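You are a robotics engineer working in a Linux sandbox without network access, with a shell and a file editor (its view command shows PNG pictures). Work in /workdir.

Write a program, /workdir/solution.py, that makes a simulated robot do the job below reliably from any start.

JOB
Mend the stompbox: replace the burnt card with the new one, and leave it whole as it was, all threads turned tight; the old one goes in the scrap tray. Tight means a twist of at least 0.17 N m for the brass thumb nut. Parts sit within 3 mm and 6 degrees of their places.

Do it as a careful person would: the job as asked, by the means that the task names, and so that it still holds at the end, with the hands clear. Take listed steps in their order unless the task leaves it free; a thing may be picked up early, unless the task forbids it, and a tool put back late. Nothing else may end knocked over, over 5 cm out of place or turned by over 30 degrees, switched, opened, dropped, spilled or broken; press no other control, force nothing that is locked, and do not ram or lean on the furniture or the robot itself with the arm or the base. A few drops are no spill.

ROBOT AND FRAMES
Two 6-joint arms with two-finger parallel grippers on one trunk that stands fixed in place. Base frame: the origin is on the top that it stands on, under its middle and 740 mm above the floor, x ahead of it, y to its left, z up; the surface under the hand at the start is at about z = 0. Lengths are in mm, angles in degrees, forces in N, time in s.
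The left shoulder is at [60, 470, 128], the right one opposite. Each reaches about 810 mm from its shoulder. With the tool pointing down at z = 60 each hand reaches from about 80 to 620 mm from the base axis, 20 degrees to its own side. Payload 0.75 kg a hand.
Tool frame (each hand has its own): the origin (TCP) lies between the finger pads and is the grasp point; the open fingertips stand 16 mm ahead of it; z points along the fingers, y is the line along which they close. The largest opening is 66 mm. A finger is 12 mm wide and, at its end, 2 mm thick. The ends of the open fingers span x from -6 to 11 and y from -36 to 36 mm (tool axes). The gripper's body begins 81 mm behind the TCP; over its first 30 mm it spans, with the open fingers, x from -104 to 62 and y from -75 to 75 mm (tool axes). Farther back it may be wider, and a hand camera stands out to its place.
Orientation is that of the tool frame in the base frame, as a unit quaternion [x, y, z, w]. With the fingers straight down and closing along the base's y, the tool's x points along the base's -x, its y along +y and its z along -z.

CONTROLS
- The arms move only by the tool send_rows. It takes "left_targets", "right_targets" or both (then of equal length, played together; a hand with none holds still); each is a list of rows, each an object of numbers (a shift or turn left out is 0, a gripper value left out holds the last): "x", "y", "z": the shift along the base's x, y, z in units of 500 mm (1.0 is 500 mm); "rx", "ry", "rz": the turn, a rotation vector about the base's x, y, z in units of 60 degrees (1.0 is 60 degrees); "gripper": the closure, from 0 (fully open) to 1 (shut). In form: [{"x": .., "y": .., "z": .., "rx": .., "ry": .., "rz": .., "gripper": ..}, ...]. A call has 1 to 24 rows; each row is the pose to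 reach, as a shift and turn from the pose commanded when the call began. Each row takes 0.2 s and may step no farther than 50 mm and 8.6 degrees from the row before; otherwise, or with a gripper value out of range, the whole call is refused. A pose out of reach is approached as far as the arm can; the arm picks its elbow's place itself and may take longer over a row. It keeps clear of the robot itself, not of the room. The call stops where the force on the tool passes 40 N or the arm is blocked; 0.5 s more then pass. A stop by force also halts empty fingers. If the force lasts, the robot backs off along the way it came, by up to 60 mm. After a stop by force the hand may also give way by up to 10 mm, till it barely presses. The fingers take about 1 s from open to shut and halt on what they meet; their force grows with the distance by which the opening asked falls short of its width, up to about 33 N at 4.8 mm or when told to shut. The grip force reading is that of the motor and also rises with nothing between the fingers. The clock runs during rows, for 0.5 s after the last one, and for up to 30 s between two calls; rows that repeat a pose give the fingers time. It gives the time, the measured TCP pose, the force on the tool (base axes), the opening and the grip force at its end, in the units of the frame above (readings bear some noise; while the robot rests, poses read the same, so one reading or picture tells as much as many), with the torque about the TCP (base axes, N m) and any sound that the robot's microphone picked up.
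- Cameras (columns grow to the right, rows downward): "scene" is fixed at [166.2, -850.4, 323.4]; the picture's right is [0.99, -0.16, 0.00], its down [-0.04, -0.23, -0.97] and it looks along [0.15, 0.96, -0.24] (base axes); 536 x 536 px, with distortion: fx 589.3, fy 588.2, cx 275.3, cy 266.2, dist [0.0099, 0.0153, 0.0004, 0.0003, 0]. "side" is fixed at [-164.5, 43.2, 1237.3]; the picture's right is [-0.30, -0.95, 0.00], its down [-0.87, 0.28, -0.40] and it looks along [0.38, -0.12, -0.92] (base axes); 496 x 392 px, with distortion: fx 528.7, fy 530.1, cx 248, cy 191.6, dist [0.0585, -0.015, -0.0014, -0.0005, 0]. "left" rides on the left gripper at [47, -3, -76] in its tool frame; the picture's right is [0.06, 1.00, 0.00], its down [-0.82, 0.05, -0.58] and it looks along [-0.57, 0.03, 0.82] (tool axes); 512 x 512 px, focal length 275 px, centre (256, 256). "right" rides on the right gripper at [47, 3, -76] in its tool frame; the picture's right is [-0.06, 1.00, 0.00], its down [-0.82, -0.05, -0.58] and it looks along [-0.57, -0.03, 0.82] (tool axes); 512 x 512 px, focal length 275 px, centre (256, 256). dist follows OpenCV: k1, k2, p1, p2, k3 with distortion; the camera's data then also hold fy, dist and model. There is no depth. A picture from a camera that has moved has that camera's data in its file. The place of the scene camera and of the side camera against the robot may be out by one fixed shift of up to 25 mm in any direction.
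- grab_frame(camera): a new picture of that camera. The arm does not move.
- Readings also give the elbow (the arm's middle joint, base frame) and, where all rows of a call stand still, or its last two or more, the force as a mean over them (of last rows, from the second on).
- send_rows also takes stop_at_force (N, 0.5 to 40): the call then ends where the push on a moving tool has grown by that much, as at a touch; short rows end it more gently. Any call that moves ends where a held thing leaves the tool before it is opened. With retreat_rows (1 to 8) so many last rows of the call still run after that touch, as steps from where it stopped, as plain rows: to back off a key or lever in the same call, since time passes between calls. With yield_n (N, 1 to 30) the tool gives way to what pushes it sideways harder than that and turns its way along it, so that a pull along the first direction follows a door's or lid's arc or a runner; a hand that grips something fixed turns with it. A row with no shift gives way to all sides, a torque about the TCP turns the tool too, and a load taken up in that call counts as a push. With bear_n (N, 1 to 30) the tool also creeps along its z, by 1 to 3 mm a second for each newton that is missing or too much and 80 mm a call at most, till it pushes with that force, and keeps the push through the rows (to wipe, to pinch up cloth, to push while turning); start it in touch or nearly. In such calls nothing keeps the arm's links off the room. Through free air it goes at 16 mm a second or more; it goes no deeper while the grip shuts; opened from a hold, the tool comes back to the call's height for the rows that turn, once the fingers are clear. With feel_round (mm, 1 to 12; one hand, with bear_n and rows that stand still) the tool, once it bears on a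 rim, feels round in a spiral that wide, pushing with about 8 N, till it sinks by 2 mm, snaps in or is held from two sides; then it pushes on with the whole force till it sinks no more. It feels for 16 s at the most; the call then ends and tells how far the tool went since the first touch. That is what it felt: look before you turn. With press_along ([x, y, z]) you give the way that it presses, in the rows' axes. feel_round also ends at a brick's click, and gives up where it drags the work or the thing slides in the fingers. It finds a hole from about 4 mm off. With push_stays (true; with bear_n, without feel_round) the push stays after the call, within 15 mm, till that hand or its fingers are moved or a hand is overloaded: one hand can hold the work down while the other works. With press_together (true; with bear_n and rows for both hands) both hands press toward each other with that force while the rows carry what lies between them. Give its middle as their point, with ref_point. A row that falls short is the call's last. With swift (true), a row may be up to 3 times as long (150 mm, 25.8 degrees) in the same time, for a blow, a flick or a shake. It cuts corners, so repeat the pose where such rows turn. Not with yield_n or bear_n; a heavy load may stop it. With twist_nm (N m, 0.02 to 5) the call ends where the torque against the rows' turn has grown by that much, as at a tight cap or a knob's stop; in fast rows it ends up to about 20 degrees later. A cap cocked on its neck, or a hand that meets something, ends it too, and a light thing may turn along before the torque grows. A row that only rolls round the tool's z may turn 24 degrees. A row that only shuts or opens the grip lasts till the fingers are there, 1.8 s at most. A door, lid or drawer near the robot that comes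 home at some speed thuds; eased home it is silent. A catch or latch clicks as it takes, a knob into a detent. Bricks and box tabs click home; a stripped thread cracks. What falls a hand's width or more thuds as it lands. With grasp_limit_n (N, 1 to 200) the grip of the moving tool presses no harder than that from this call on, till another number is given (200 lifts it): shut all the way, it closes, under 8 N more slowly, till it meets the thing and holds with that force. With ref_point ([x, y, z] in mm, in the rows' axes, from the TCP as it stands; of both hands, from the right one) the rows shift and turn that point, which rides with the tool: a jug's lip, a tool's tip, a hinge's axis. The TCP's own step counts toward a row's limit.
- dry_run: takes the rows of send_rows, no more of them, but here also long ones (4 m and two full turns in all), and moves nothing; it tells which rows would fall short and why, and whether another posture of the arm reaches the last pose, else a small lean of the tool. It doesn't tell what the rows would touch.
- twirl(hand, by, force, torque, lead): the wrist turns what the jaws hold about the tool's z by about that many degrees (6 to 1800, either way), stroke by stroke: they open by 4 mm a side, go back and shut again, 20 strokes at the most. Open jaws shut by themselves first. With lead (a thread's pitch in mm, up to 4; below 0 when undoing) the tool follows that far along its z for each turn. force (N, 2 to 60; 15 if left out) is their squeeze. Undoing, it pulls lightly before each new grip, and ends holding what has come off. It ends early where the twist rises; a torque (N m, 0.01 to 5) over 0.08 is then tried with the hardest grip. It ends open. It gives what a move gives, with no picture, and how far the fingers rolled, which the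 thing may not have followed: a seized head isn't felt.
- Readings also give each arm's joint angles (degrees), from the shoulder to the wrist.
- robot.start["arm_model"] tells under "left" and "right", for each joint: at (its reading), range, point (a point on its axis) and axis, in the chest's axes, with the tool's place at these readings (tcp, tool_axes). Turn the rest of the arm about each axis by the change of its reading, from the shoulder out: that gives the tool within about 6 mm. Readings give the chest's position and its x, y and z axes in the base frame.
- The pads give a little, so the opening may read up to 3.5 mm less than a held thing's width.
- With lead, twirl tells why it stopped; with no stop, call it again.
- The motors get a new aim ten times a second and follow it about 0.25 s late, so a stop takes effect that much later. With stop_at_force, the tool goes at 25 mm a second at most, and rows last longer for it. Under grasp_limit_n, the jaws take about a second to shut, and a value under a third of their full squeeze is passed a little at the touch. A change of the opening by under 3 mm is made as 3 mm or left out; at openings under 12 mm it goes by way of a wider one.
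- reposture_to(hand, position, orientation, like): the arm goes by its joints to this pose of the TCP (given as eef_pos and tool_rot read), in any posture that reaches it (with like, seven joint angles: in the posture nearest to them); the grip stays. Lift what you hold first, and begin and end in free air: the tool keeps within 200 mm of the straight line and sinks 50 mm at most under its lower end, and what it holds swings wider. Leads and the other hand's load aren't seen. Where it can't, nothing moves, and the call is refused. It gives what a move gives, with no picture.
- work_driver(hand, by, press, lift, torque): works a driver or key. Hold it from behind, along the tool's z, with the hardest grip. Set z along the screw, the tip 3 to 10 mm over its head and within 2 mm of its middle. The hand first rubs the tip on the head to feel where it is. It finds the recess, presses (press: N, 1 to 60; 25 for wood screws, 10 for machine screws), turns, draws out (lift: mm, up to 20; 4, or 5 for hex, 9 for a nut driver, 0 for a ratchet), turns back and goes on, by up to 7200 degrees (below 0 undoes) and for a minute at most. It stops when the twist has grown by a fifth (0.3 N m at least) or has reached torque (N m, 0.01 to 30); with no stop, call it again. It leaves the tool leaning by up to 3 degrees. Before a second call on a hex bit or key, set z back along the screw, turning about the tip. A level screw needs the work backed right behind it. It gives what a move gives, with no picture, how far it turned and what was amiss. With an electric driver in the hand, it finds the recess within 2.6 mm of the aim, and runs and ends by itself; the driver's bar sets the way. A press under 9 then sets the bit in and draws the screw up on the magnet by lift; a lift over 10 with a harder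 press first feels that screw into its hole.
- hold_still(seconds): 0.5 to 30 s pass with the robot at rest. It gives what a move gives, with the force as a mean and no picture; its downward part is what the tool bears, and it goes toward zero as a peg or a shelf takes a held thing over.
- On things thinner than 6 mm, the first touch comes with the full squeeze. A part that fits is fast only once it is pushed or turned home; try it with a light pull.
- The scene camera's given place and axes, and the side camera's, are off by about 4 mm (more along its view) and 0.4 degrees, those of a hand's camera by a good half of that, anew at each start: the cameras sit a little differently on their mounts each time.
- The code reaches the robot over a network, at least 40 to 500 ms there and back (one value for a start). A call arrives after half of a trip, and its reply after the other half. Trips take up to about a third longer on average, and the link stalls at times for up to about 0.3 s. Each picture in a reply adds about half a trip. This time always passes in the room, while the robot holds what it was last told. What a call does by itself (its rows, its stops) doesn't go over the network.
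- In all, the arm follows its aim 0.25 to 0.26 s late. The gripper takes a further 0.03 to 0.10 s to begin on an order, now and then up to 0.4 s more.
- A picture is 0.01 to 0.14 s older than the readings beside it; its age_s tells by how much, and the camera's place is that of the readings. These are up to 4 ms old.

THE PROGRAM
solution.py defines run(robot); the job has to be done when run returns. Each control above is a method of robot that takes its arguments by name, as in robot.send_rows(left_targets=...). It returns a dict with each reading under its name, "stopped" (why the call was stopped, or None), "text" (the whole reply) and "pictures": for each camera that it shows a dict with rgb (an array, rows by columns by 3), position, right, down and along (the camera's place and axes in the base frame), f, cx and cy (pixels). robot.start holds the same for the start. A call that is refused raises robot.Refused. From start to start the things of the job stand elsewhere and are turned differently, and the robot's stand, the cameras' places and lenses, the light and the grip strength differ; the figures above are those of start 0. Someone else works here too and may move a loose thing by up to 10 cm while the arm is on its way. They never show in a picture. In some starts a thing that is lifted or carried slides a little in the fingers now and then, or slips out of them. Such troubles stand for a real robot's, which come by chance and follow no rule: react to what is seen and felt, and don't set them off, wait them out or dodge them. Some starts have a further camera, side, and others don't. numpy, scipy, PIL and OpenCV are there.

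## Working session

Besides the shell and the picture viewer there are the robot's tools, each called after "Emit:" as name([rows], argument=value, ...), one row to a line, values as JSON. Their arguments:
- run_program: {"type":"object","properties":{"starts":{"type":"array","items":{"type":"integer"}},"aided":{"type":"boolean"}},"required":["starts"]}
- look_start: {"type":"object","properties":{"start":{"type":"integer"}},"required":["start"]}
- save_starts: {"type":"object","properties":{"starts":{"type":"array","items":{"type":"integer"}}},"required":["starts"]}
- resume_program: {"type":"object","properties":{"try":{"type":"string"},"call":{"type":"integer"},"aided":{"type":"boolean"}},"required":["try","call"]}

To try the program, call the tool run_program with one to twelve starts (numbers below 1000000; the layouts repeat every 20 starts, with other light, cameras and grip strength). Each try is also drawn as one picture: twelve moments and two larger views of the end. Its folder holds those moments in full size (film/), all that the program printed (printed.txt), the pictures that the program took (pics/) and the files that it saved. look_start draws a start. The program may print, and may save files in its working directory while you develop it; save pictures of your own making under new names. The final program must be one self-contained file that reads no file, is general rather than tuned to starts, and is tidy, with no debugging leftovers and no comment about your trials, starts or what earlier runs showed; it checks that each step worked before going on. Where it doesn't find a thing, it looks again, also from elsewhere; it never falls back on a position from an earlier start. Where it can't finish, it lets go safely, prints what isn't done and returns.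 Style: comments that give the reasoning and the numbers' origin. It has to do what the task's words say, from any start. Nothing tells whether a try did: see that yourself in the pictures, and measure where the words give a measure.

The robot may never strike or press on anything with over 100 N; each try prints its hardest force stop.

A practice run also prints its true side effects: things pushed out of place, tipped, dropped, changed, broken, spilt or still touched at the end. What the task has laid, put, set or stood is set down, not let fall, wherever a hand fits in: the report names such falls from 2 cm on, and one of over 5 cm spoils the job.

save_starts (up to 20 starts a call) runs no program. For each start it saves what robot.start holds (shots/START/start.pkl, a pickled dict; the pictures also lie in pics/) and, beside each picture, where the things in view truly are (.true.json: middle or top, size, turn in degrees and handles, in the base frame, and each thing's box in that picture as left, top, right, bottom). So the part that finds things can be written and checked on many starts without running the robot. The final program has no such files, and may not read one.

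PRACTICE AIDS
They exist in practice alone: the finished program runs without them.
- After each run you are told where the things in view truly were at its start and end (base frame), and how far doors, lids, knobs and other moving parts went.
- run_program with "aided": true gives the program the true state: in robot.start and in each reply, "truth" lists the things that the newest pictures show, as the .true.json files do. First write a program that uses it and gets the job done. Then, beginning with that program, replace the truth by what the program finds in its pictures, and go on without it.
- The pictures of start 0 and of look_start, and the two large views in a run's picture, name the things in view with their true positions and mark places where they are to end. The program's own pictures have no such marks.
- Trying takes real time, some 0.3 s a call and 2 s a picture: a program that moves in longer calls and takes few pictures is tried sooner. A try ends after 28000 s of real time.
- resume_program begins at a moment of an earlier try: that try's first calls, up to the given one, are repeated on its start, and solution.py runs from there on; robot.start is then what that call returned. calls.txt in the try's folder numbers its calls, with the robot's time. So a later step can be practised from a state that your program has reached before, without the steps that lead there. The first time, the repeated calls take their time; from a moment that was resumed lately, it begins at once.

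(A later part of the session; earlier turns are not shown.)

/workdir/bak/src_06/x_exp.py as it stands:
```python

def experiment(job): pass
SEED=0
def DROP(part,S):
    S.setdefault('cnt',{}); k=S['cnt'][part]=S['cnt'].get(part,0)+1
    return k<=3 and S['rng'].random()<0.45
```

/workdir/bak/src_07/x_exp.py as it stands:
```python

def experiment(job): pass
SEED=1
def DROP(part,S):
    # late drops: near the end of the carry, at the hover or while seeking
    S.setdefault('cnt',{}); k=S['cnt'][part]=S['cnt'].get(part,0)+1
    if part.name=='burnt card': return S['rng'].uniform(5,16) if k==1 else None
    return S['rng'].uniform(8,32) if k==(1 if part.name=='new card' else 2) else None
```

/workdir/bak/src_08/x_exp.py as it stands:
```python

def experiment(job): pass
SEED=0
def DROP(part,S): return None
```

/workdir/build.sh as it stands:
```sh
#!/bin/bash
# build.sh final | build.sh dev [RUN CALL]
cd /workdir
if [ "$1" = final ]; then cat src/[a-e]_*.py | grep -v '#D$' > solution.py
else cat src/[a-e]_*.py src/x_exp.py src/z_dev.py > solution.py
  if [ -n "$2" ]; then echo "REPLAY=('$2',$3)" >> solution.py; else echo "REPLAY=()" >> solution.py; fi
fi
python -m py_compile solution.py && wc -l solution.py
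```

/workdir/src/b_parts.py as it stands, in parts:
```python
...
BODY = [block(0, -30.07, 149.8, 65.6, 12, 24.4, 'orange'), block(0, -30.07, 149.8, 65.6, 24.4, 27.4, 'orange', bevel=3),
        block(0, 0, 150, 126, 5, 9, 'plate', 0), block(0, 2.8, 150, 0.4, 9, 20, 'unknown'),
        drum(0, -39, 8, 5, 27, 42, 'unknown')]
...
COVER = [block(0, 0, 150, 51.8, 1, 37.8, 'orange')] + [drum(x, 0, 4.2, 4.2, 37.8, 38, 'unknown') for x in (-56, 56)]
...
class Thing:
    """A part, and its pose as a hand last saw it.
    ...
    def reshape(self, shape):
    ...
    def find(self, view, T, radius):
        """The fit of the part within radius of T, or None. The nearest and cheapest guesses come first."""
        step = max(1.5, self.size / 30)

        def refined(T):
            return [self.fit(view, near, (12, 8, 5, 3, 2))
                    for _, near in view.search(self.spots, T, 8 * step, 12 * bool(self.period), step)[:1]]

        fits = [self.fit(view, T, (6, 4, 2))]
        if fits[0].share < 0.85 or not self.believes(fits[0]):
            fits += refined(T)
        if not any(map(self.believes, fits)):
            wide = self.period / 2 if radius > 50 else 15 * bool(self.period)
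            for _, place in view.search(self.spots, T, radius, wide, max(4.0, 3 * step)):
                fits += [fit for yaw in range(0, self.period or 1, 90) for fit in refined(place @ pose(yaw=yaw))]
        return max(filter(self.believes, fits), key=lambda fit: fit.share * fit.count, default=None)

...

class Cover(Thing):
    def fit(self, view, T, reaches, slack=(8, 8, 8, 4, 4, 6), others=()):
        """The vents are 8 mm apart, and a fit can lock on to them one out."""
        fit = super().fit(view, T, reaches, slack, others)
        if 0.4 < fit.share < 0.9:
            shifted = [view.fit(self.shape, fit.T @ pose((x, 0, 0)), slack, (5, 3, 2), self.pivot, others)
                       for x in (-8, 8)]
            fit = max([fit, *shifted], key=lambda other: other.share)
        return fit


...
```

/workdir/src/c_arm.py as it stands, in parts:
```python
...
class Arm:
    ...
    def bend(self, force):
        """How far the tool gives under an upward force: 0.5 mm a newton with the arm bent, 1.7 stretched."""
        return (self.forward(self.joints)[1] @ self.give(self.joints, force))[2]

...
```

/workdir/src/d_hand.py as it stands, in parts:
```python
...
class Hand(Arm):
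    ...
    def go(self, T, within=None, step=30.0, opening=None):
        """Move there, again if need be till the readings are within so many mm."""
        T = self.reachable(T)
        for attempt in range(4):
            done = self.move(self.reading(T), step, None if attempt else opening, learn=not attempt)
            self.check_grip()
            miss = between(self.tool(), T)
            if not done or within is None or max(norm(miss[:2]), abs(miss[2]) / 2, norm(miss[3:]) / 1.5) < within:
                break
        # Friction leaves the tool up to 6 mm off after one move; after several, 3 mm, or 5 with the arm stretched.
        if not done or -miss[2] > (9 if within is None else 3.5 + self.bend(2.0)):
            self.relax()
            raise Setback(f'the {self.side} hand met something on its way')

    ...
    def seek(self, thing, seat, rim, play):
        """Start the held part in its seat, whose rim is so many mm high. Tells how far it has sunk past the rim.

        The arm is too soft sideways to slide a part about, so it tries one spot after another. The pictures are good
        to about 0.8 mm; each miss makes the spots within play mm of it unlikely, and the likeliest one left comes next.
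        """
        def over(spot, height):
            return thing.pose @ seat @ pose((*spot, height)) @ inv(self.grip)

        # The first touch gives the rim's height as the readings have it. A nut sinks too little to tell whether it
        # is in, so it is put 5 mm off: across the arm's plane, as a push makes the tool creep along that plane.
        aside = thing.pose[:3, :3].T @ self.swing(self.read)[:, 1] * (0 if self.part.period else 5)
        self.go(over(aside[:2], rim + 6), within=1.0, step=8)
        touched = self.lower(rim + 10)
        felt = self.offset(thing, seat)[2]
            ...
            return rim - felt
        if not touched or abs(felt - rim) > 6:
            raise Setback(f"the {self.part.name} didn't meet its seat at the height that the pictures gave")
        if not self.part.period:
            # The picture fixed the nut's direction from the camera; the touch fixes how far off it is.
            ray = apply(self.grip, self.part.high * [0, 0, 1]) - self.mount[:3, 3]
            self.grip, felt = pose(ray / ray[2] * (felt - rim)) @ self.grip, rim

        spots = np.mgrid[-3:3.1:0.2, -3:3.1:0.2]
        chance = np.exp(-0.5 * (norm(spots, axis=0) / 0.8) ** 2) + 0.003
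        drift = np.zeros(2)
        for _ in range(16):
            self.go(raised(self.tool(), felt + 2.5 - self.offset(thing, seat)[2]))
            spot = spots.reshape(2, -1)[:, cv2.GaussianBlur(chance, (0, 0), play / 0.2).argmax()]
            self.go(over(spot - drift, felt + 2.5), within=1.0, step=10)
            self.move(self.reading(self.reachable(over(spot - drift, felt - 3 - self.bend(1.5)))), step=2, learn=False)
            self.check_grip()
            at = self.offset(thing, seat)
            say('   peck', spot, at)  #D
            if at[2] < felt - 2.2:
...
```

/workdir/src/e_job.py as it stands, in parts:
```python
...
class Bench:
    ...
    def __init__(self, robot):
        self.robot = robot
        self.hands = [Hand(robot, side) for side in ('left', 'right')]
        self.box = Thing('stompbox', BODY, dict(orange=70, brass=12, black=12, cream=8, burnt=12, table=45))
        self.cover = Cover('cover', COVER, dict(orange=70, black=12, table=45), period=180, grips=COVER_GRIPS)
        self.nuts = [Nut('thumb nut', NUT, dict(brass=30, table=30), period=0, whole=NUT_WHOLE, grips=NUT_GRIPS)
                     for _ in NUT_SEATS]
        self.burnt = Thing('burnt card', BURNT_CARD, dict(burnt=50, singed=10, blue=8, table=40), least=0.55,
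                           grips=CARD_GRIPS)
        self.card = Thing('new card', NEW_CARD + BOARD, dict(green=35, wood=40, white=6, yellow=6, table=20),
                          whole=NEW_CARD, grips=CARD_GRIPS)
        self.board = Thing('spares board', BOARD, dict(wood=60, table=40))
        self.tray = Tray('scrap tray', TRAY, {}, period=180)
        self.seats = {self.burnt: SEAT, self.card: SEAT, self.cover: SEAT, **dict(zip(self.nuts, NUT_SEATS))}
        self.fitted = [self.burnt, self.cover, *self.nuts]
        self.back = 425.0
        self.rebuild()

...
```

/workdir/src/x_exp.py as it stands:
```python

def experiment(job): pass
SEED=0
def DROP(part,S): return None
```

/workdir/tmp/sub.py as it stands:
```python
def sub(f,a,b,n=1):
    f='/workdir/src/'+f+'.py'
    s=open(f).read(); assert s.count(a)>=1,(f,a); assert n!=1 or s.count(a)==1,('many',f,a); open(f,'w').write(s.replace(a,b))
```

```bash
cd /workdir && cp -r src bak/src_09 && PYTHONPATH=tmp python - <<'E'
from sub import sub
sub('b_parts','''class Cover(Thing):
    def fit(self, view, T, reaches, slack=(8, 8, 8, 4, 4, 6), others=()):
        """The vents are 8 mm apart, and a fit can lock on to them one out."""
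''','''class Vented(Thing):
    """The cover, or the box with it. The vents are 8 mm apart, and a fit can lock on to them one out."""

    def fit(self, view, T, reaches, slack=(8, 8, 8, 4, 4, 6), others=()):
''')
sub('b_parts','''            fit = max([fit, *shifted], key=lambda other: other.share)
''','''            fit = max([fit, *shifted], key=lambda other: other.share + 0.05 * (other is fit))
''')
sub('b_parts','''        if not any(map(self.believes, fits)):
            wide =''','''        if not any(map(self.believes, fits)):
            # Colours mislead where the picture cuts the part off, so the edges alone get a wider try too.
            fits.append(self.fit(view, T, (20, 12, 8, 5, 3, 2)))
            wide =''')
sub('e_job',"self.box = Thing('stompbox', BODY,","self.box = Vented('stompbox', BODY,")
sub('e_job',"self.cover = Cover('cover', COVER,","self.cover = Vented('cover', COVER,")
sub('d_hand','''        # Friction leaves the tool up to 6 mm off after one move; after several, 3 mm, or 5 with the arm stretched.
        if not done or -miss[2] > (9 if within is None else 3.5 + self.bend(2.0)):''','''        # Friction leaves the tool up to 7 mm off after one move and 3 mm after several, and more on a stretched arm.
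        if not done or -miss[2] > (8 if within is None else 3.5) + self.bend(2.0):''')
sub('d_hand','''        The arm is too soft sideways to slide a part about, so it tries one spot after another. The pictures are good
        to about 0.8 mm; each miss makes the spots within play mm of it unlikely, and the likeliest one left comes next.
''','''        The arm is too soft sideways to slide a part about, so it tries one spot after another. The pictures are good
        to 0.8 mm as a rule and 3 mm at worst. Each miss makes the spots within play mm of it unlikely, and the
        likeliest one left comes next.
''')
sub('d_hand','''        spots = np.mgrid[-3:3.1:0.2, -3:3.1:0.2]
        chance = np.exp(-0.5 * (norm(spots, axis=0) / 0.8) ** 2) + 0.003
        drift = np.zeros(2)
        for _ in range(16):''','''        spots = np.mgrid[-4:4.1:0.2, -4:4.1:0.2]
        chance, drift = (1 + norm(spots, axis=0) ** 2 / 2) ** -2, np.zeros(2)
        for _ in range(32):''')
E
cat > tmp/t71.py <<'E'
import numpy as np,cv2
from numpy.linalg import norm
rng=np.random.default_rng(0)
def sim(prior,R,truth,play,ptrue,k,N=40,land=0.55):
    spots=np.mgrid[-R:R+.1:0.2,-R:R+.1:0.2]; ch=prior(norm(spots,axis=0))
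    for n in range(N):
        s=spots.reshape(2,-1)[:,cv2.GaussianBlur(ch,(0,0),play/0.2).argmax()]
        at=s+rng.normal(0,land,2)
        if norm(at+rng.normal(0,.15,2)-truth)<ptrue: return n+1
        ch*=1-k*(np.abs(spots-at[:,None,None]).max(0)<play)
    return 99
P=dict(old=(lambda r:np.exp(-.5*(r/.8)**2)+.003,3),t=(lambda r:(1+r*r/2)**-2,4),t3=(lambda r:(1+r*r/3)**-2,4))
for play,pt in ((.6,.75),(1.0,1.1)):
  for name,(p,R) in P.items():
    for k in (.8,.9):
        out=[]
        for r in (0.5,1,1.5,2,2.5,3):
            n=[sim(p,R,r*np.array([np.cos(a),np.sin(a)]),play,pt,k) for a in rng.uniform(0,6.3,100)]
            out.append('%.1f: %2d/%2d'%(r,np.median(n),np.percentile(n,90)))
        print(play,name,k,' | '.join(out))
E
python tmp/t71.py
```

```text
0.6 old 0.8 0.5:  2/ 4 | 1.0:  3/ 8 | 1.5:  8/16 | 2.0: 16/33 | 2.5: 28/99 | 3.0: 99/99
0.6 old 0.9 0.5:  2/ 3 | 1.0:  3/ 8 | 1.5:  7/14 | 2.0: 14/29 | 2.5: 25/45 | 3.0: 40/99
0.6 t 0.8 0.5:  1/ 4 | 1.0:  3/ 7 | 1.5:  7/17 | 2.0: 15/26 | 2.5: 22/99 | 3.0: 32/99
0.6 t 0.9 0.5:  2/ 4 | 1.0:  3/ 8 | 1.5:  7/14 | 2.0: 13/27 | 2.5: 23/40 | 3.0: 33/99
0.6 t3 0.8 0.5:  2/ 4 | 1.0:  3/10 | 1.5:  6/13 | 2.0: 14/26 | 2.5: 21/45 | 3.0: 36/99
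0.6 t3 0.9 0.5:  2/ 4 | 1.0:  3/10 | 1.5:  7/14 | 2.0: 11/21 | 2.5: 21/36 | 3.0: 30/99
1.0 old 0.8 0.5:  1/ 2 | 1.0:  2/ 3 | 1.5:  3/ 7 | 2.0:  7/13 | 2.5: 12/21 | 3.0: 16/30
1.0 old 0.9 0.5:  1/ 3 | 1.0:  2/ 3 | 1.5:  3/ 6 | 2.0:  6/11 | 2.5: 10/22 | 3.0: 14/26
1.0 t 0.8 0.5:  1/ 2 | 1.0:  2/ 4 | 1.5:  3/ 5 | 2.0:  6/11 | 2.5: 10/19 | 3.0: 13/26
1.0 t 0.9 0.5:  1/ 2 | 1.0:  2/ 3 | 1.5:  4/ 7 | 2.0:  6/11 | 2.5:  9/16 | 3.0: 12/28
1.0 t3 0.8 0.5:  1/ 2 | 1.0:  2/ 4 | 1.5:  3/ 7 | 2.0:  6/11 | 2.5:  8/16 | 3.0: 12/20
1.0 t3 0.9 0.5:  1/ 2 | 1.0:  1/ 4 | 1.5:  3/ 7 | 2.0:  6/11 | 2.5:  8/16 | 3.0: 11/28
```

```bash
cd /workdir && PYTHONPATH=tmp python - <<'E'
from sub import sub
sub('d_hand','''** 2 / 2) ** -2, np.zeros(2)
        for _ in range(32):''','''** 2 / 3) ** -2, np.zeros(2)
        for _ in range(36):''')
sub('d_hand','chance *= 1 - 0.8 * (','chance *= 1 - 0.9 * (')
E
./build.sh dev
```

```text
1906 solution.py
```

Emit:
run_program(starts=[84,85,86,87,88,89,90,91,92,93,94,95], aided=true)

```text
start 84: the program ran to its end; ended at 948 s after 535 calls; force stops 0; side effects: none; picture: runs/044_start84/film.png
truly, at the start (base frame, mm): stompbox middle [163.0, 19.0, 29.0], turned -55.0 degrees; stompbox cover middle [190.0, 37.0, 28.0], turned -55.0 degrees; new card middle [300.0, 208.0, 22.0], turned -97.0 degrees; brass thumb nut middle [158.0, 83.0, 55.0], turned -55.0 degrees; brass thumb nut middle [222.0, -9.0, 55.0], turned -55.0 degrees; scrap tray top [313.0, -190.0, 4.0], turned -86.0 degrees; spares board middle [288.0, 209.0, 8.0], turned -97.0 degrees; scrap tray middle [313.0, -190.0, 13.0], turned -86.0 degrees; stompbox leaflet middle [562.0, -13.0, 133.0], turned -78.0 degrees; red synth lead middle [386.0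, 468.0, 2.0]; red synth plug middle [270.0, 455.0, 7.0], turned -90.0 degrees; red synth plug middle [270.0, 480.0, 7.0], turned -90.0 degrees; yellow synth plug middle [270.0, 502.0, 7.0], turned -90.0 degrees; yellow synth lead middle [386.0, 514.0, 2.0]; yellow synth plug middle [270.0, 526.0, 7.0], turned -90.0 degrees; purple synth plug middle [270.0, 548.0, 7.0], turned -90.0 degrees
truly, at the end (base frame, mm): stompbox middle [161.0, 18.0, 29.0], turned -56.0 degrees; stompbox cover middle [190.0, 36.0, 28.0], turned -56.0 degrees; new card middle [189.0, 37.0, 22.0], turned -56.0 degrees; brass thumb nut middle [157.0, 83.0, 55.0], turned 152.0 degrees; brass thumb nut middle [220.0, -10.0, 55.0], turned 137.0 degrees; burnt card middle [316.0, -188.0, 17.0], turned -85.0 degrees; scrap tray top [313.0, -190.0, 4.0], turned -86.0 degrees; red synth plug middle [270.0, 455.0, 7.0], turned -90.0 degrees; blue synth plug middle [270.0, -456.0, 7.0], turned -90.0 degrees; spares board middle [288.0, 209.0, 8.0], turned -97.0 degrees; red synth plug middle [270.0, 480.0, 7.0], turned -90.0 degrees; blue synth plug middle [270.0, -481.0, 7.0], turned -90.0 degrees; scrap tray middle [313.0, -190.0, 13.0], turned -86.0 degrees; yellow synth plug middle [270.0, 502.0, 7.0], turned -90.0 degrees; green synth plug middle [270.0, -502.0, 7.0], turned -90.0 degrees; yellow synth plug middle [270.0, 526.0, 7.0], turned -90.0 degrees
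The stompbox is mended.

start 85: the program ran to its end; ended at 1059 s after 616 calls; force stops 0; side effects: none; picture: runs/044_start85/film.png
truly, at the start (base frame, mm): stompbox middle [205.0, 20.0, 29.0], turned -148.0 degrees; stompbox cover middle [223.0, -8.0, 28.0], turned -148.0 degrees; new card middle [355.0, 235.0, 22.0], turned -96.0 degrees; brass thumb nut middle [270.0, 22.0, 55.0], turned -148.0 degrees; brass thumb nut middle [176.0, -38.0, 55.0], turned -148.0 degrees; scrap tray top [345.0, -234.0, 4.0], turned -94.0 degrees; scrap tray middle [345.0, -234.0, 13.0], turned -94.0 degrees; spares board middle [343.0, 236.0, 8.0], turned -96.0 degrees; blue synth plug middle [320.0, -456.0, 7.0], turned -90.0 degrees; stompbox leaflet middle [618.0, 18.0, 133.0], turned -79.0 degrees; blue synth plug middle [320.0, -481.0, 7.0], turned -90.0 degrees; red synth plug middle [320.0, 455.0, 7.0], turned -90.0 degrees; blue synth lead middle [436.0, -468.0, 2.0]; green synth plug middle [320.0, -502.0, 7.0], turned -90.0 degrees; red synth plug middle [320.0, 480.0, 7.0], turned -90.0 degrees; green synth plug middle [320.0, -527.0, 7.0], turned -90.0 degrees
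truly, at the end (base frame, mm): stompbox middle [204.0, 33.0, 29.0], turned -147.0 degrees; stompbox cover middle [222.0, 7.0, 28.0], turned -147.0 degrees; new card middle [222.0, 6.0, 22.0], turned -147.0 degrees; brass thumb nut middle [269.0, 36.0, 55.0], turned -131.0 degrees; brass thumb nut middle [175.0, -25.0, 55.0], turned 65.0 degrees; burnt card middle [346.0, -237.0, 17.0], turned -95.0 degrees; scrap tray top [345.0, -234.0, 4.0], turned -94.0 degrees; spares board middle [343.0, 236.0, 8.0], turned -96.0 degrees; red synth plug middle [320.0, 455.0, 7.0], turned -90.0 degrees; blue synth plug middle [320.0, -456.0, 7.0], turned -90.0 degrees; scrap tray middle [345.0, -234.0, 13.0], turned -94.0 degrees; red synth plug middle [320.0, 480.0, 7.0], turned -90.0 degrees; blue synth plug middle [320.0, -481.0, 7.0], turned -90.0 degrees; yellow synth plug middle [320.0, 502.0, 7.0], turned -90.0 degrees; green synth plug middle [320.0, -502.0, 7.0], turned -90.0 degrees; yellow synth plug middle [320.0, 526.0, 7.0], turned -90.0 degrees
Setback: the thumb nut slipped out of the fingers.
Setback: the cover slipped out of the fingers.
The stompbox is mended.

start 86: the program ran to its end; ended at 1119 s after 613 calls; force stops 0; side effects: none; picture: runs/044_start86/film.png
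truly, at the start (base frame, mm): stompbox middle [356.0, -21.0, 29.0], turned -66.0 degrees; stompbox cover middle [386.0, -8.0, 28.0], turned -66.0 degrees; new card middle [309.0, 230.0, 22.0], turned -79.0 degrees; brass thumb nut middle [363.0, 43.0, 55.0], turned -66.0 degrees; brass thumb nut middle [409.0, -59.0, 55.0], turned -66.0 degrees; scrap tray top [290.0, -231.0, 4.0], turned -121.0 degrees; scrap tray middle [290.0, -231.0, 13.0], turned -121.0 degrees; spares board middle [297.0, 228.0, 8.0], turned -79.0 degrees; stompbox leaflet middle [575.0, 3.0, 133.0], turned -92.0 degrees; blue synth lead middle [386.0, -468.0, 2.0]; red synth plug middle [270.0, 455.0, 7.0], turned -90.0 degrees; red synth lead middle [386.0, 468.0, 2.0]; red synth plug middle [270.0, 480.0, 7.0], turned -90.0 degrees; green synth lead middle [386.0, -514.0, 2.0]; green synth plug middle [270.0, -527.0, 7.0], turned -90.0 degrees; yellow synth plug middle [270.0, 502.0, 7.0], turned -90.0 degrees
truly, at the end (base frame, mm): stompbox middle [344.0, -36.0, 29.0], turned -64.0 degrees; stompbox cover middle [375.0, -21.0, 28.0], turned -64.0 degrees; new card middle [374.0, -22.0, 22.0], turned -64.0 degrees; brass thumb nut middle [349.0, 29.0, 55.0], turned 149.0 degrees; brass thumb nut middle [399.0, -72.0, 55.0], turned 123.0 degrees; burnt card middle [295.0, -232.0, 17.0], turned 59.0 degrees; scrap tray top [290.0, -231.0, 4.0], turned -121.0 degrees; scrap tray middle [290.0, -231.0, 13.0], turned -121.0 degrees; blue synth plug middle [270.0, -456.0, 7.0], turned -90.0 degrees; spares board middle [297.0, 228.0, 8.0], turned -79.0 degrees; red synth plug middle [270.0, 455.0, 7.0], turned -90.0 degrees; blue synth plug middle [270.0, -481.0, 7.0], turned -90.0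 degrees; red synth plug middle [270.0, 480.0, 7.0], turned -90.0 degrees; green synth plug middle [270.0, -502.0, 7.0], turned -90.0 degrees; yellow synth plug middle [270.0, 502.0, 7.0], turned -90.0 degrees; green synth plug middle [270.0, -527.0, 7.0], turned -90.0 degrees
The stompbox is mended.

start 87: the program ran to its end; ended at 1115 s after 589 calls; force stops 0; side effects: none; picture: runs/044_start87/film.png
truly, at the start (base frame, mm): stompbox middle [179.0, 66.0, 29.0], turned -59.0 degrees; stompbox cover middle [207.0, 83.0, 28.0], turned -59.0 degrees; new card middle [263.0, 258.0, 22.0], turned -85.0 degrees; brass thumb nut middle [178.0, 131.0, 55.0], turned -59.0 degrees; brass thumb nut middle [236.0, 35.0, 55.0], turned -59.0 degrees; scrap tray top [242.0, -181.0, 4.0], turned -57.0 degrees; stompbox leaflet middle [521.0, 31.0, 133.0], turned -94.0 degrees; scrap tray middle [242.0, -181.0, 13.0], turned -57.0 degrees; spares board middle [251.0, 257.0, 8.0], turned -85.0 degrees; red synth lead middle [336.0, 518.0, 2.0]; red synth plug middle [220.0, 506.0, 7.0], turned -90.0 degrees; red synth plug middle [220.0, 530.0, 7.0], turned -90.0 degrees; yellow synth lead middle [336.0, 564.0, 2.0]; yellow synth plug middle [220.0, 552.0, 7.0], turned -90.0 degrees; yellow synth plug middle [220.0, 577.0, 7.0], turned -90.0 degrees; purple synth lead middle [336.0, 610.0, 2.0]
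truly, at the end (base frame, mm): stompbox middle [182.0, 67.0, 29.0], turned -58.0 degrees; stompbox cover middle [211.0, 84.0, 28.0], turned -58.0 degrees; new card middle [210.0, 84.0, 22.0], turned -57.0 degrees; brass thumb nut middle [180.0, 132.0, 55.0], turned 147.0 degrees; brass thumb nut middle [240.0, 37.0, 55.0], turned 132.0 degrees; burnt card middle [247.0, -183.0, 17.0], turned -57.0 degrees; scrap tray top [242.0, -181.0, 4.0], turned -57.0 degrees; blue synth plug middle [220.0, -406.0, 7.0], turned -90.0 degrees; spares board middle [251.0, 257.0, 8.0], turned -85.0 degrees; blue synth plug middle [220.0, -431.0, 7.0], turned -90.0 degrees; green synth plug middle [220.0, -452.0, 7.0], turned -90.0 degrees; scrap tray middle [242.0, -181.0, 13.0], turned -57.0 degrees; green synth plug middle [220.0, -477.0, 7.0], turned -90.0 degrees; red synth plug middle [220.0, 506.0, 7.0], turned -90.0 degrees; white synth plug middle [220.0, -498.0, 7.0], turned -90.0 degrees; blue synth lead middle [336.0, -418.0, 2.0]
The stompbox is mended.

start 88: the program ran to its end; ended at 1196 s after 614 calls; force stops 0; side effects: none; picture: runs/044_start88/film.png
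truly, at the start (base frame, mm): stompbox middle [344.0, 72.0, 29.0], turned -139.0 degrees; stompbox cover middle [366.0, 47.0, 28.0], turned -139.0 degrees; new card middle [303.0, 274.0, 22.0], turned -109.0 degrees; brass thumb nut middle [408.0, 84.0, 55.0], turned -139.0 degrees; brass thumb nut middle [323.0, 10.0, 55.0], turned -139.0 degrees; scrap tray top [292.0, -156.0, 4.0], turned -80.0 degrees; scrap tray middle [292.0, -156.0, 13.0], turned -80.0 degrees; spares board middle [292.0, 278.0, 8.0], turned -109.0 degrees; stompbox leaflet middle [573.0, 29.0, 133.0], turned -91.0 degrees; blue synth plug middle [270.0, -406.0, 7.0], turned -90.0 degrees; red synth plug middle [270.0, 505.0, 7.0], turned -90.0 degrees; blue synth lead middle [386.0, -418.0, 2.0]; red synth lead middle [386.0, 518.0, 2.0]; red synth plug middle [270.0, 530.0, 7.0], turned -90.0 degrees; yellow synth plug middle [270.0, 552.0, 7.0], turned -90.0 degrees; yellow synth lead middle [386.0, 564.0, 2.0]
truly, at the end (base frame, mm): stompbox middle [348.0, 83.0, 29.0], turned -140.0 degrees; stompbox cover middle [369.0, 56.0, 28.0], turned -140.0 degrees; new card middle [369.0, 58.0, 22.0], turned -139.0 degrees; brass thumb nut middle [412.0, 94.0, 55.0], turned 68.0 degrees; brass thumb nut middle [326.0, 21.0, 55.0], turned 65.0 degrees; burnt card middle [298.0, -159.0, 17.0], turned -79.0 degrees; scrap tray top [292.0, -156.0, 4.0], turned -80.0 degrees; spares board middle [292.0, 278.0, 8.0], turned -109.0 degrees; blue synth plug middle [270.0, -406.0, 7.0], turned -90.0 degrees; blue synth plug middle [270.0, -431.0, 7.0], turned -90.0 degrees; green synth plug middle [270.0, -452.0, 7.0], turned -90.0 degrees; green synth plug middle [270.0, -477.0, 7.0], turned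 -90.0 degrees; white synth plug middle [270.0, -498.0, 7.0], turned -90.0 degrees; red synth plug middle [270.0, 505.0, 7.0], turned -90.0 degrees; scrap tray middle [292.0, -156.0, 13.0], turned -80.0 degrees; white synth plug middle [270.0, -523.0, 7.0], turned -90.0 degrees
The stompbox is mended.

start 89: the program ran to its end; ended at 966 s after 582 calls; force stops 0; side effects: none; picture: runs/044_start89/film.png
truly, at the start (base frame, mm): stompbox middle [239.0, 29.0, 29.0], turned -125.0 degrees; stompbox cover middle [266.0, 10.0, 28.0], turned -125.0 degrees; new card middle [360.0, 213.0, 22.0], turned -87.0 degrees; brass thumb nut middle [299.0, 55.0, 55.0], turned -125.0 degrees; brass thumb nut middle [234.0, -36.0, 55.0], turned -125.0 degrees; scrap tray top [360.0, -227.0, 4.0], turned -89.0 degrees; spares board middle [348.0, 212.0, 8.0], turned -87.0 degrees; scrap tray middle [360.0, -227.0, 13.0], turned -89.0 degrees; red synth plug middle [320.0, 456.0, 7.0], turned -90.0 degrees; stompbox leaflet middle [649.0, -8.0, 133.0], turned -93.0 degrees; red synth plug middle [320.0, 480.0, 7.0], turned -90.0 degrees; red synth lead middle [436.0, 468.0, 2.0]; blue synth plug middle [320.0, -455.0, 7.0], turned -90.0 degrees; yellow synth plug middle [320.0, 502.0, 7.0], turned -90.0 degrees; blue synth plug middle [320.0, -481.0, 7.0], turned -90.0 degrees; yellow synth plug middle [320.0, 527.0, 7.0], turned -90.0 degrees
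truly, at the end (base frame, mm): stompbox middle [238.0, 33.0, 29.0], turned -129.0 degrees; stompbox cover middle [263.0, 11.0, 28.0], turned -130.0 degrees; new card middle [264.0, 12.0, 22.0], turned -129.0 degrees; brass thumb nut middle [299.0, 56.0, 55.0], turned 81.0 degrees; brass thumb nut middle [229.0, -31.0, 55.0], turned 70.0 degrees; burnt card middle [355.0, -233.0, 17.0], turned -90.0 degrees; scrap tray top [360.0, -227.0, 4.0], turned -89.0 degrees; red synth plug middle [320.0, 456.0, 7.0], turned -90.0 degrees; red synth plug middle [320.0, 480.0, 7.0], turned -90.0 degrees; spares board middle [348.0, 212.0, 8.0], turned -87.0 degrees; blue synth plug middle [320.0, -455.0, 7.0], turned -90.0 degrees; scrap tray middle [360.0, -227.0, 13.0], turned -89.0 degrees; yellow synth plug middle [320.0, 502.0, 7.0], turned -90.0 degrees; blue synth plug middle [320.0, -481.0, 7.0], turned -90.0 degrees; green synth plug middle [320.0, -501.0, 7.0], turned -90.0 degrees; yellow synth plug middle [320.0, 527.0, 7.0], turned -90.0 degrees
The stompbox is mended.

start 90: the program ran to its end; ended at 1038 s after 520 calls; force stops 0; side effects: none; picture: runs/044_start90/film.png
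truly, at the start (base frame, mm): stompbox middle [217.0, -1.0, 29.0], turned -97.0 degrees; stompbox cover middle [250.0, -5.0, 28.0], turned -97.0 degrees; new card middle [308.0, 236.0, 22.0], turned -102.0 degrees; brass thumb nut middle [257.0, 50.0, 55.0], turned -97.0 degrees; brass thumb nut middle [242.0, -61.0, 55.0], turned -97.0 degrees; scrap tray top [292.0, -204.0, 4.0], turned -74.0 degrees; scrap tray middle [292.0, -204.0, 13.0], turned -74.0 degrees; spares board middle [296.0, 239.0, 8.0], turned -102.0 degrees; stompbox leaflet middle [573.0, 27.0, 133.0], turned -96.0 degrees; red synth plug middle [270.0, 455.0, 7.0], turned -90.0 degrees; blue synth plug middle [270.0, -456.0, 7.0], turned -90.0 degrees; red synth lead middle [386.0, 468.0, 2.0]; blue synth lead middle [386.0, -468.0, 2.0]; red synth plug middle [270.0, 480.0, 7.0], turned -90.0 degrees; blue synth plug middle [270.0, -481.0, 7.0], turned -90.0 degrees; yellow synth plug middle [270.0, 502.0, 7.0], turned -90.0 degrees
truly, at the end (base frame, mm): stompbox middle [216.0, 0.0, 29.0], turned -97.0 degrees; stompbox cover middle [249.0, -4.0, 28.0], turned -96.0 degrees; new card middle [249.0, -3.0, 22.0], turned -97.0 degrees; brass thumb nut middle [255.0, 52.0, 55.0], turned 108.0 degrees; brass thumb nut middle [242.0, -59.0, 55.0], turned 121.0 degrees; burnt card middle [292.0, -202.0, 17.0], turned -73.0 degrees; scrap tray top [292.0, -204.0, 4.0], turned -74.0 degrees; spares board middle [296.0, 239.0, 8.0], turned -102.0 degrees; blue synth plug middle [270.0, -456.0, 7.0], turned -90.0 degrees; red synth plug middle [270.0, 455.0, 7.0], turned -90.0 degrees; scrap tray middle [292.0, -204.0, 13.0], turned -74.0 degrees; blue synth plug middle [270.0, -481.0, 7.0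], turned -90.0 degrees; red synth plug middle [270.0, 480.0, 7.0], turned -90.0 degrees; green synth plug middle [270.0, -502.0, 7.0], turned -90.0 degrees; yellow synth plug middle [270.0, 502.0, 7.0], turned -90.0 degrees; green synth plug middle [270.0, -527.0, 7.0], turned -90.0 degrees
The stompbox is mended.

start 91: the program ran to its end; ended at 1028 s after 602 calls; force stops 0; side effects: none; picture: runs/044_start91/film.png
truly, at the start (base frame, mm): stompbox middle [340.0, -27.0, 29.0], turned -66.0 degrees; stompbox cover middle [370.0, -14.0, 28.0], turned -66.0 degrees; new card middle [305.0, 166.0, 22.0], turned -115.0 degrees; brass thumb nut middle [347.0, 37.0, 55.0], turned -66.0 degrees; brass thumb nut middle [393.0, -65.0, 55.0], turned -66.0 degrees; scrap tray top [312.0, -237.0, 4.0], turned -96.0 degrees; spares board middle [294.0, 171.0, 8.0], turned -115.0 degrees; scrap tray middle [312.0, -237.0, 13.0], turned -96.0 degrees; stompbox leaflet middle [590.0, -42.0, 133.0], turned -84.0 degrees; red synth lead middle [386.0, 418.0, 2.0]; yellow synth lead middle [386.0, 464.0, 2.0]; blue synth plug middle [270.0, -506.0, 7.0], turned -90.0 degrees; purple synth lead middle [386.0, 510.0, 2.0]; blue synth lead middle [386.0, -518.0, 2.0]; blue synth plug middle [270.0, -531.0, 7.0], turned -90.0 degrees
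truly, at the end (base frame, mm): stompbox middle [334.0, -35.0, 29.0], turned -68.0 degrees; stompbox cover middle [364.0, -22.0, 28.0], turned -68.0 degrees; new card middle [364.0, -22.0, 22.0], turned -68.0 degrees; brass thumb nut middle [343.0, 30.0, 55.0], turned 119.0 degrees; brass thumb nut middle [386.0, -74.0, 55.0], turned 128.0 degrees; burnt card middle [315.0, -234.0, 17.0], turned -94.0 degrees; scrap tray top [312.0, -237.0, 4.0], turned -96.0 degrees; scrap tray middle [312.0, -237.0, 13.0], turned -96.0 degrees; blue synth plug middle [270.0, -506.0, 7.0], turned -90.0 degrees; spares board middle [294.0, 171.0, 8.0], turned -115.0 degrees; blue synth plug middle [270.0, -531.0, 7.0], turned -90.0 degrees; green synth plug middle [270.0, -552.0, 7.0], turned -90.0 degrees; green synth plug middle [270.0, -577.0, 7.0], turned -90.0 degrees; blue synth lead middle [386.0, -518.0, 2.0]; white synth plug middle [270.0, -598.0, 7.0], turned -90.0 degrees; green synth lead middle [386.0, -564.0, 2.0]
The stompbox is mended.

start 92: the program ran to its end; ended at 1102 s after 631 calls; force stops 0; side effects: none; picture: runs/044_start92/film.png
truly, at the start (base frame, mm): stompbox middle [391.0, -18.0, 29.0], turned -97.0 degrees; stompbox cover middle [423.0, -22.0, 28.0], turned -97.0 degrees; new card middle [362.0, 165.0, 22.0], turned -96.0 degrees; brass thumb nut middle [430.0, 34.0, 55.0], turned -97.0 degrees; brass thumb nut middle [417.0, -77.0, 55.0], turned -97.0 degrees; scrap tray top [361.0, -231.0, 4.0], turned -107.0 degrees; spares board middle [350.0, 166.0, 8.0], turned -96.0 degrees; scrap tray middle [361.0, -231.0, 13.0], turned -107.0 degrees; stompbox leaflet middle [614.0, -67.0, 133.0], turned -93.0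 degrees; red synth plug middle [320.0, 405.0, 7.0], turned -90.0 degrees; red synth plug middle [320.0, 430.0, 7.0], turned -90.0 degrees; red synth lead middle [436.0, 418.0, 2.0]; yellow synth plug middle [320.0, 452.0, 7.0], turned -90.0 degrees; yellow synth plug middle [320.0, 476.0, 7.0], turned -90.0 degrees; yellow synth lead middle [436.0, 464.0, 2.0]; purple synth plug middle [320.0, 498.0, 7.0], turned -90.0 degrees
truly, at the end (base frame, mm): stompbox middle [391.0, -14.0, 29.0], turned -98.0 degrees; stompbox cover middle [424.0, -17.0, 28.0], turned -97.0 degrees; new card middle [423.0, -19.0, 22.0], turned -98.0 degrees; brass thumb nut middle [431.0, 37.0, 55.0], turned 98.0 degrees; brass thumb nut middle [416.0, -74.0, 55.0], turned 115.0 degrees; burnt card middle [359.0, -229.0, 17.0], turned -105.0 degrees; scrap tray top [362.0, -231.0, 4.0], turned -107.0 degrees; red synth plug middle [320.0, 405.0, 7.0], turned -90.0 degrees; red synth plug middle [320.0, 430.0, 7.0], turned -90.0 degrees; yellow synth plug middle [320.0, 452.0, 7.0], turned -90.0 degrees; yellow synth plug middle [320.0, 476.0, 7.0], turned -90.0 degrees; scrap tray middle [362.0, -231.0, 13.0], turned -107.0 degrees; purple synth plug middle [320.0, 498.0, 7.0], turned -90.0 degrees; purple synth plug middle [320.0, 522.0, 7.0], turned -90.0 degrees; spares board middle [350.0, 166.0, 8.0], turned -96.0 degrees; red synth lead middle [436.0, 418.0, 2.0]
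The stompbox is mended.

start 93: the program ran to its end; ended at 1503 s after 900 calls; force stops 0; side effects: none; picture: runs/044_start93/film.png
truly, at the start (base frame, mm): stompbox middle [359.0, 25.0, 29.0], turned -61.0 degrees; stompbox cover middle [388.0, 41.0, 28.0], turned -61.0 degrees; new card middle [306.0, 229.0, 22.0], turned -81.0 degrees; brass thumb nut middle [361.0, 90.0, 55.0], turned -61.0 degrees; brass thumb nut middle [415.0, -9.0, 55.0], turned -61.0 degrees; scrap tray top [313.0, -226.0, 4.0], turned -81.0 degrees; spares board middle [294.0, 227.0, 8.0], turned -81.0 degrees; scrap tray middle [313.0, -226.0, 13.0], turned -81.0 degrees; stompbox leaflet middle [590.0, -29.0, 133.0], turned -96.0 degrees; red synth plug middle [270.0, 456.0, 7.0], turned -90.0 degrees; red synth plug middle [270.0, 480.0, 7.0], turned -90.0 degrees; red synth lead middle [386.0, 468.0, 2.0]; yellow synth plug middle [270.0, 502.0, 7.0], turned -90.0 degrees; yellow synth plug middle [270.0, 527.0, 7.0], turned -90.0 degrees; yellow synth lead middle [386.0, 515.0, 2.0]
truly, at the end (base frame, mm): stompbox middle [348.0, 23.0, 29.0], turned -62.0 degrees; stompbox cover middle [377.0, 38.0, 28.0], turned -63.0 degrees; new card middle [378.0, 39.0, 22.0], turned -63.0 degrees; brass thumb nut middle [352.0, 88.0, 55.0], turned 92.0 degrees; brass thumb nut middle [404.0, -11.0, 55.0], turned 44.0 degrees; burnt card middle [309.0, -231.0, 17.0], turned -82.0 degrees; scrap tray top [313.0, -226.0, 4.0], turned -81.0 degrees; red synth plug middle [270.0, 456.0, 7.0], turned -90.0 degrees; spares board middle [294.0, 227.0, 8.0], turned -81.0 degrees; blue synth plug middle [270.0, -455.0, 7.0], turned -90.0 degrees; scrap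 tray middle [313.0, -226.0, 13.0], turned -81.0 degrees; red synth plug middle [270.0, 480.0, 7.0], turned -90.0 degrees; blue synth plug middle [270.0, -481.0, 7.0], turned -90.0 degrees; yellow synth plug middle [270.0, 502.0, 7.0], turned -90.0 degrees; green synth plug middle [270.0, -501.0, 7.0], turned -90.0 degrees; yellow synth plug middle [270.0, 527.0, 7.0], turned -90.0 degrees
Setback: the cover didn't go all the way down.
Setback: the thumb nut slipped out of the fingers.
Setback: the thumb nut was lost from sight.
Setback: the thumb nut isn't between the fingers.
Setback: the thumb nut isn't on its stud.
The stompbox is mended.

start 94: the program ran to its end; ended at 946 s after 572 calls; force stops 0; side effects: none; picture: runs/044_start94/film.png
truly, at the start (base frame, mm): stompbox middle [229.0, 8.0, 29.0], turned -158.0 degrees; stompbox cover middle [241.0, -23.0, 28.0], turned -158.0 degrees; new card middle [303.0, 211.0, 22.0], turned -83.0 degrees; brass thumb nut middle [293.0, -2.0, 55.0], turned -158.0 degrees; brass thumb nut middle [189.0, -44.0, 55.0], turned -158.0 degrees; scrap tray top [306.0, -233.0, 4.0], turned -102.0 degrees; scrap tray middle [306.0, -233.0, 13.0], turned -102.0 degrees; spares board middle [291.0, 209.0, 8.0], turned -83.0 degrees; stompbox leaflet middle [575.0, -10.0, 133.0], turned -95.0 degrees; blue synth plug middle [270.0, -456.0, 7.0], turned -90.0 degrees; blue synth lead middle [386.0, -468.0, 2.0]; blue synth plug middle [270.0, -481.0, 7.0], turned -90.0 degrees; green synth plug middle [270.0, -502.0, 7.0], turned -90.0 degrees; green synth lead middle [386.0, -514.0, 2.0]; green synth plug middle [270.0, -527.0, 7.0], turned -90.0 degrees; red synth plug middle [270.0, 455.0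, 7.0], turned -90.0 degrees
truly, at the end (base frame, mm): stompbox middle [227.0, 15.0, 29.0], turned -160.0 degrees; stompbox cover middle [238.0, -16.0, 28.0], turned -160.0 degrees; new card middle [238.0, -16.0, 22.0], turned -159.0 degrees; brass thumb nut middle [291.0, 4.0, 55.0], turned -57.0 degrees; brass thumb nut middle [186.0, -35.0, 55.0], turned 49.0 degrees; burnt card middle [308.0, -230.0, 17.0], turned -102.0 degrees; scrap tray top [306.0, -232.0, 4.0], turned -102.0 degrees; blue synth plug middle [270.0, -456.0, 7.0], turned -90.0 degrees; scrap tray middle [306.0, -232.0, 13.0], turned -102.0 degrees; spares board middle [291.0, 209.0, 8.0], turned -83.0 degrees; red synth plug middle [270.0, 455.0, 7.0], turned -90.0 degrees; blue synth plug middle [270.0, -481.0, 7.0], turned -90.0 degrees; red synth plug middle [270.0, 480.0, 7.0], turned -90.0 degrees; green synth plug middle [270.0, -502.0, 7.0], turned -90.0 degrees; yellow synth plug middle [270.0, 502.0, 7.0], turned -90.0 degrees; green synth plug middle [270.0, -527.0, 7.0], turned -90.0 degrees
The stompbox is mended.

start 95: the program ran to its end; ended at 1145 s after 657 calls; force stops 0; side effects: none; picture: runs/044_start95/film.png
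truly, at the start (base frame, mm): stompbox middle [312.0, 25.0, 29.0], turned -122.0 degrees; stompbox cover middle [340.0, 8.0, 28.0], turned -122.0 degrees; new card middle [296.0, 227.0, 22.0], turned -98.0 degrees; brass thumb nut middle [370.0, 56.0, 55.0], turned -122.0 degrees; brass thumb nut middle [311.0, -40.0, 55.0], turned -122.0 degrees; scrap tray top [295.0, -219.0, 4.0], turned -97.0 degrees; scrap tray middle [295.0, -219.0, 13.0], turned -97.0 degrees; spares board middle [284.0, 229.0, 8.0], turned -98.0 degrees; stompbox leaflet middle [563.0, 24.0, 133.0], turned -92.0 degrees; red synth plug middle [270.0, 455.0, 7.0], turned -90.0 degrees; blue synth plug middle [270.0, -456.0, 7.0], turned -90.0 degrees; blue synth lead middle [386.0, -468.0, 2.0]; red synth lead middle [386.0, 468.0, 2.0]; blue synth plug middle [270.0, -481.0, 7.0], turned -90.0 degrees; green synth plug middle [270.0, -502.0, 7.0], turned -90.0 degrees
truly, at the end (base frame, mm): stompbox middle [310.0, 31.0, 29.0], turned -122.0 degrees; stompbox cover middle [339.0, 14.0, 28.0], turned -122.0 degrees; new card middle [338.0, 13.0, 22.0], turned -121.0 degrees; brass thumb nut middle [368.0, 61.0, 55.0], turned 87.0 degrees; brass thumb nut middle [309.0, -34.0, 55.0], turned 85.0 degrees; burnt card middle [299.0, -219.0, 17.0], turned -95.0 degrees; scrap tray top [295.0, -219.0, 4.0], turned -97.0 degrees; spares board middle [284.0, 229.0, 8.0], turned -98.0 degrees; blue synth plug middle [270.0, -456.0, 7.0], turned -90.0 degrees; scrap tray middle [295.0, -219.0, 13.0], turned -97.0 degrees; blue synth plug middle [270.0, -481.0, 7.0], turned -90.0 degrees; green synth plug middle [270.0, -502.0, 7.0], turned -90.0 degrees; green synth plug middle [270.0, -527.0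, 7.0], turned -90.0 degrees; white synth plug middle [270.0, -548.0, 7.0], turned -90.0 degrees; blue synth lead middle [386.0, -468.0, 2.0]; white synth plug middle [270.0, -573.0, 7.0], turned -90.0 degrees
Setback: the cover slipped out of the fingers.
Setback: the thumb nut didn't meet its seat at the height that the pictures gave.
The stompbox is mended.
```

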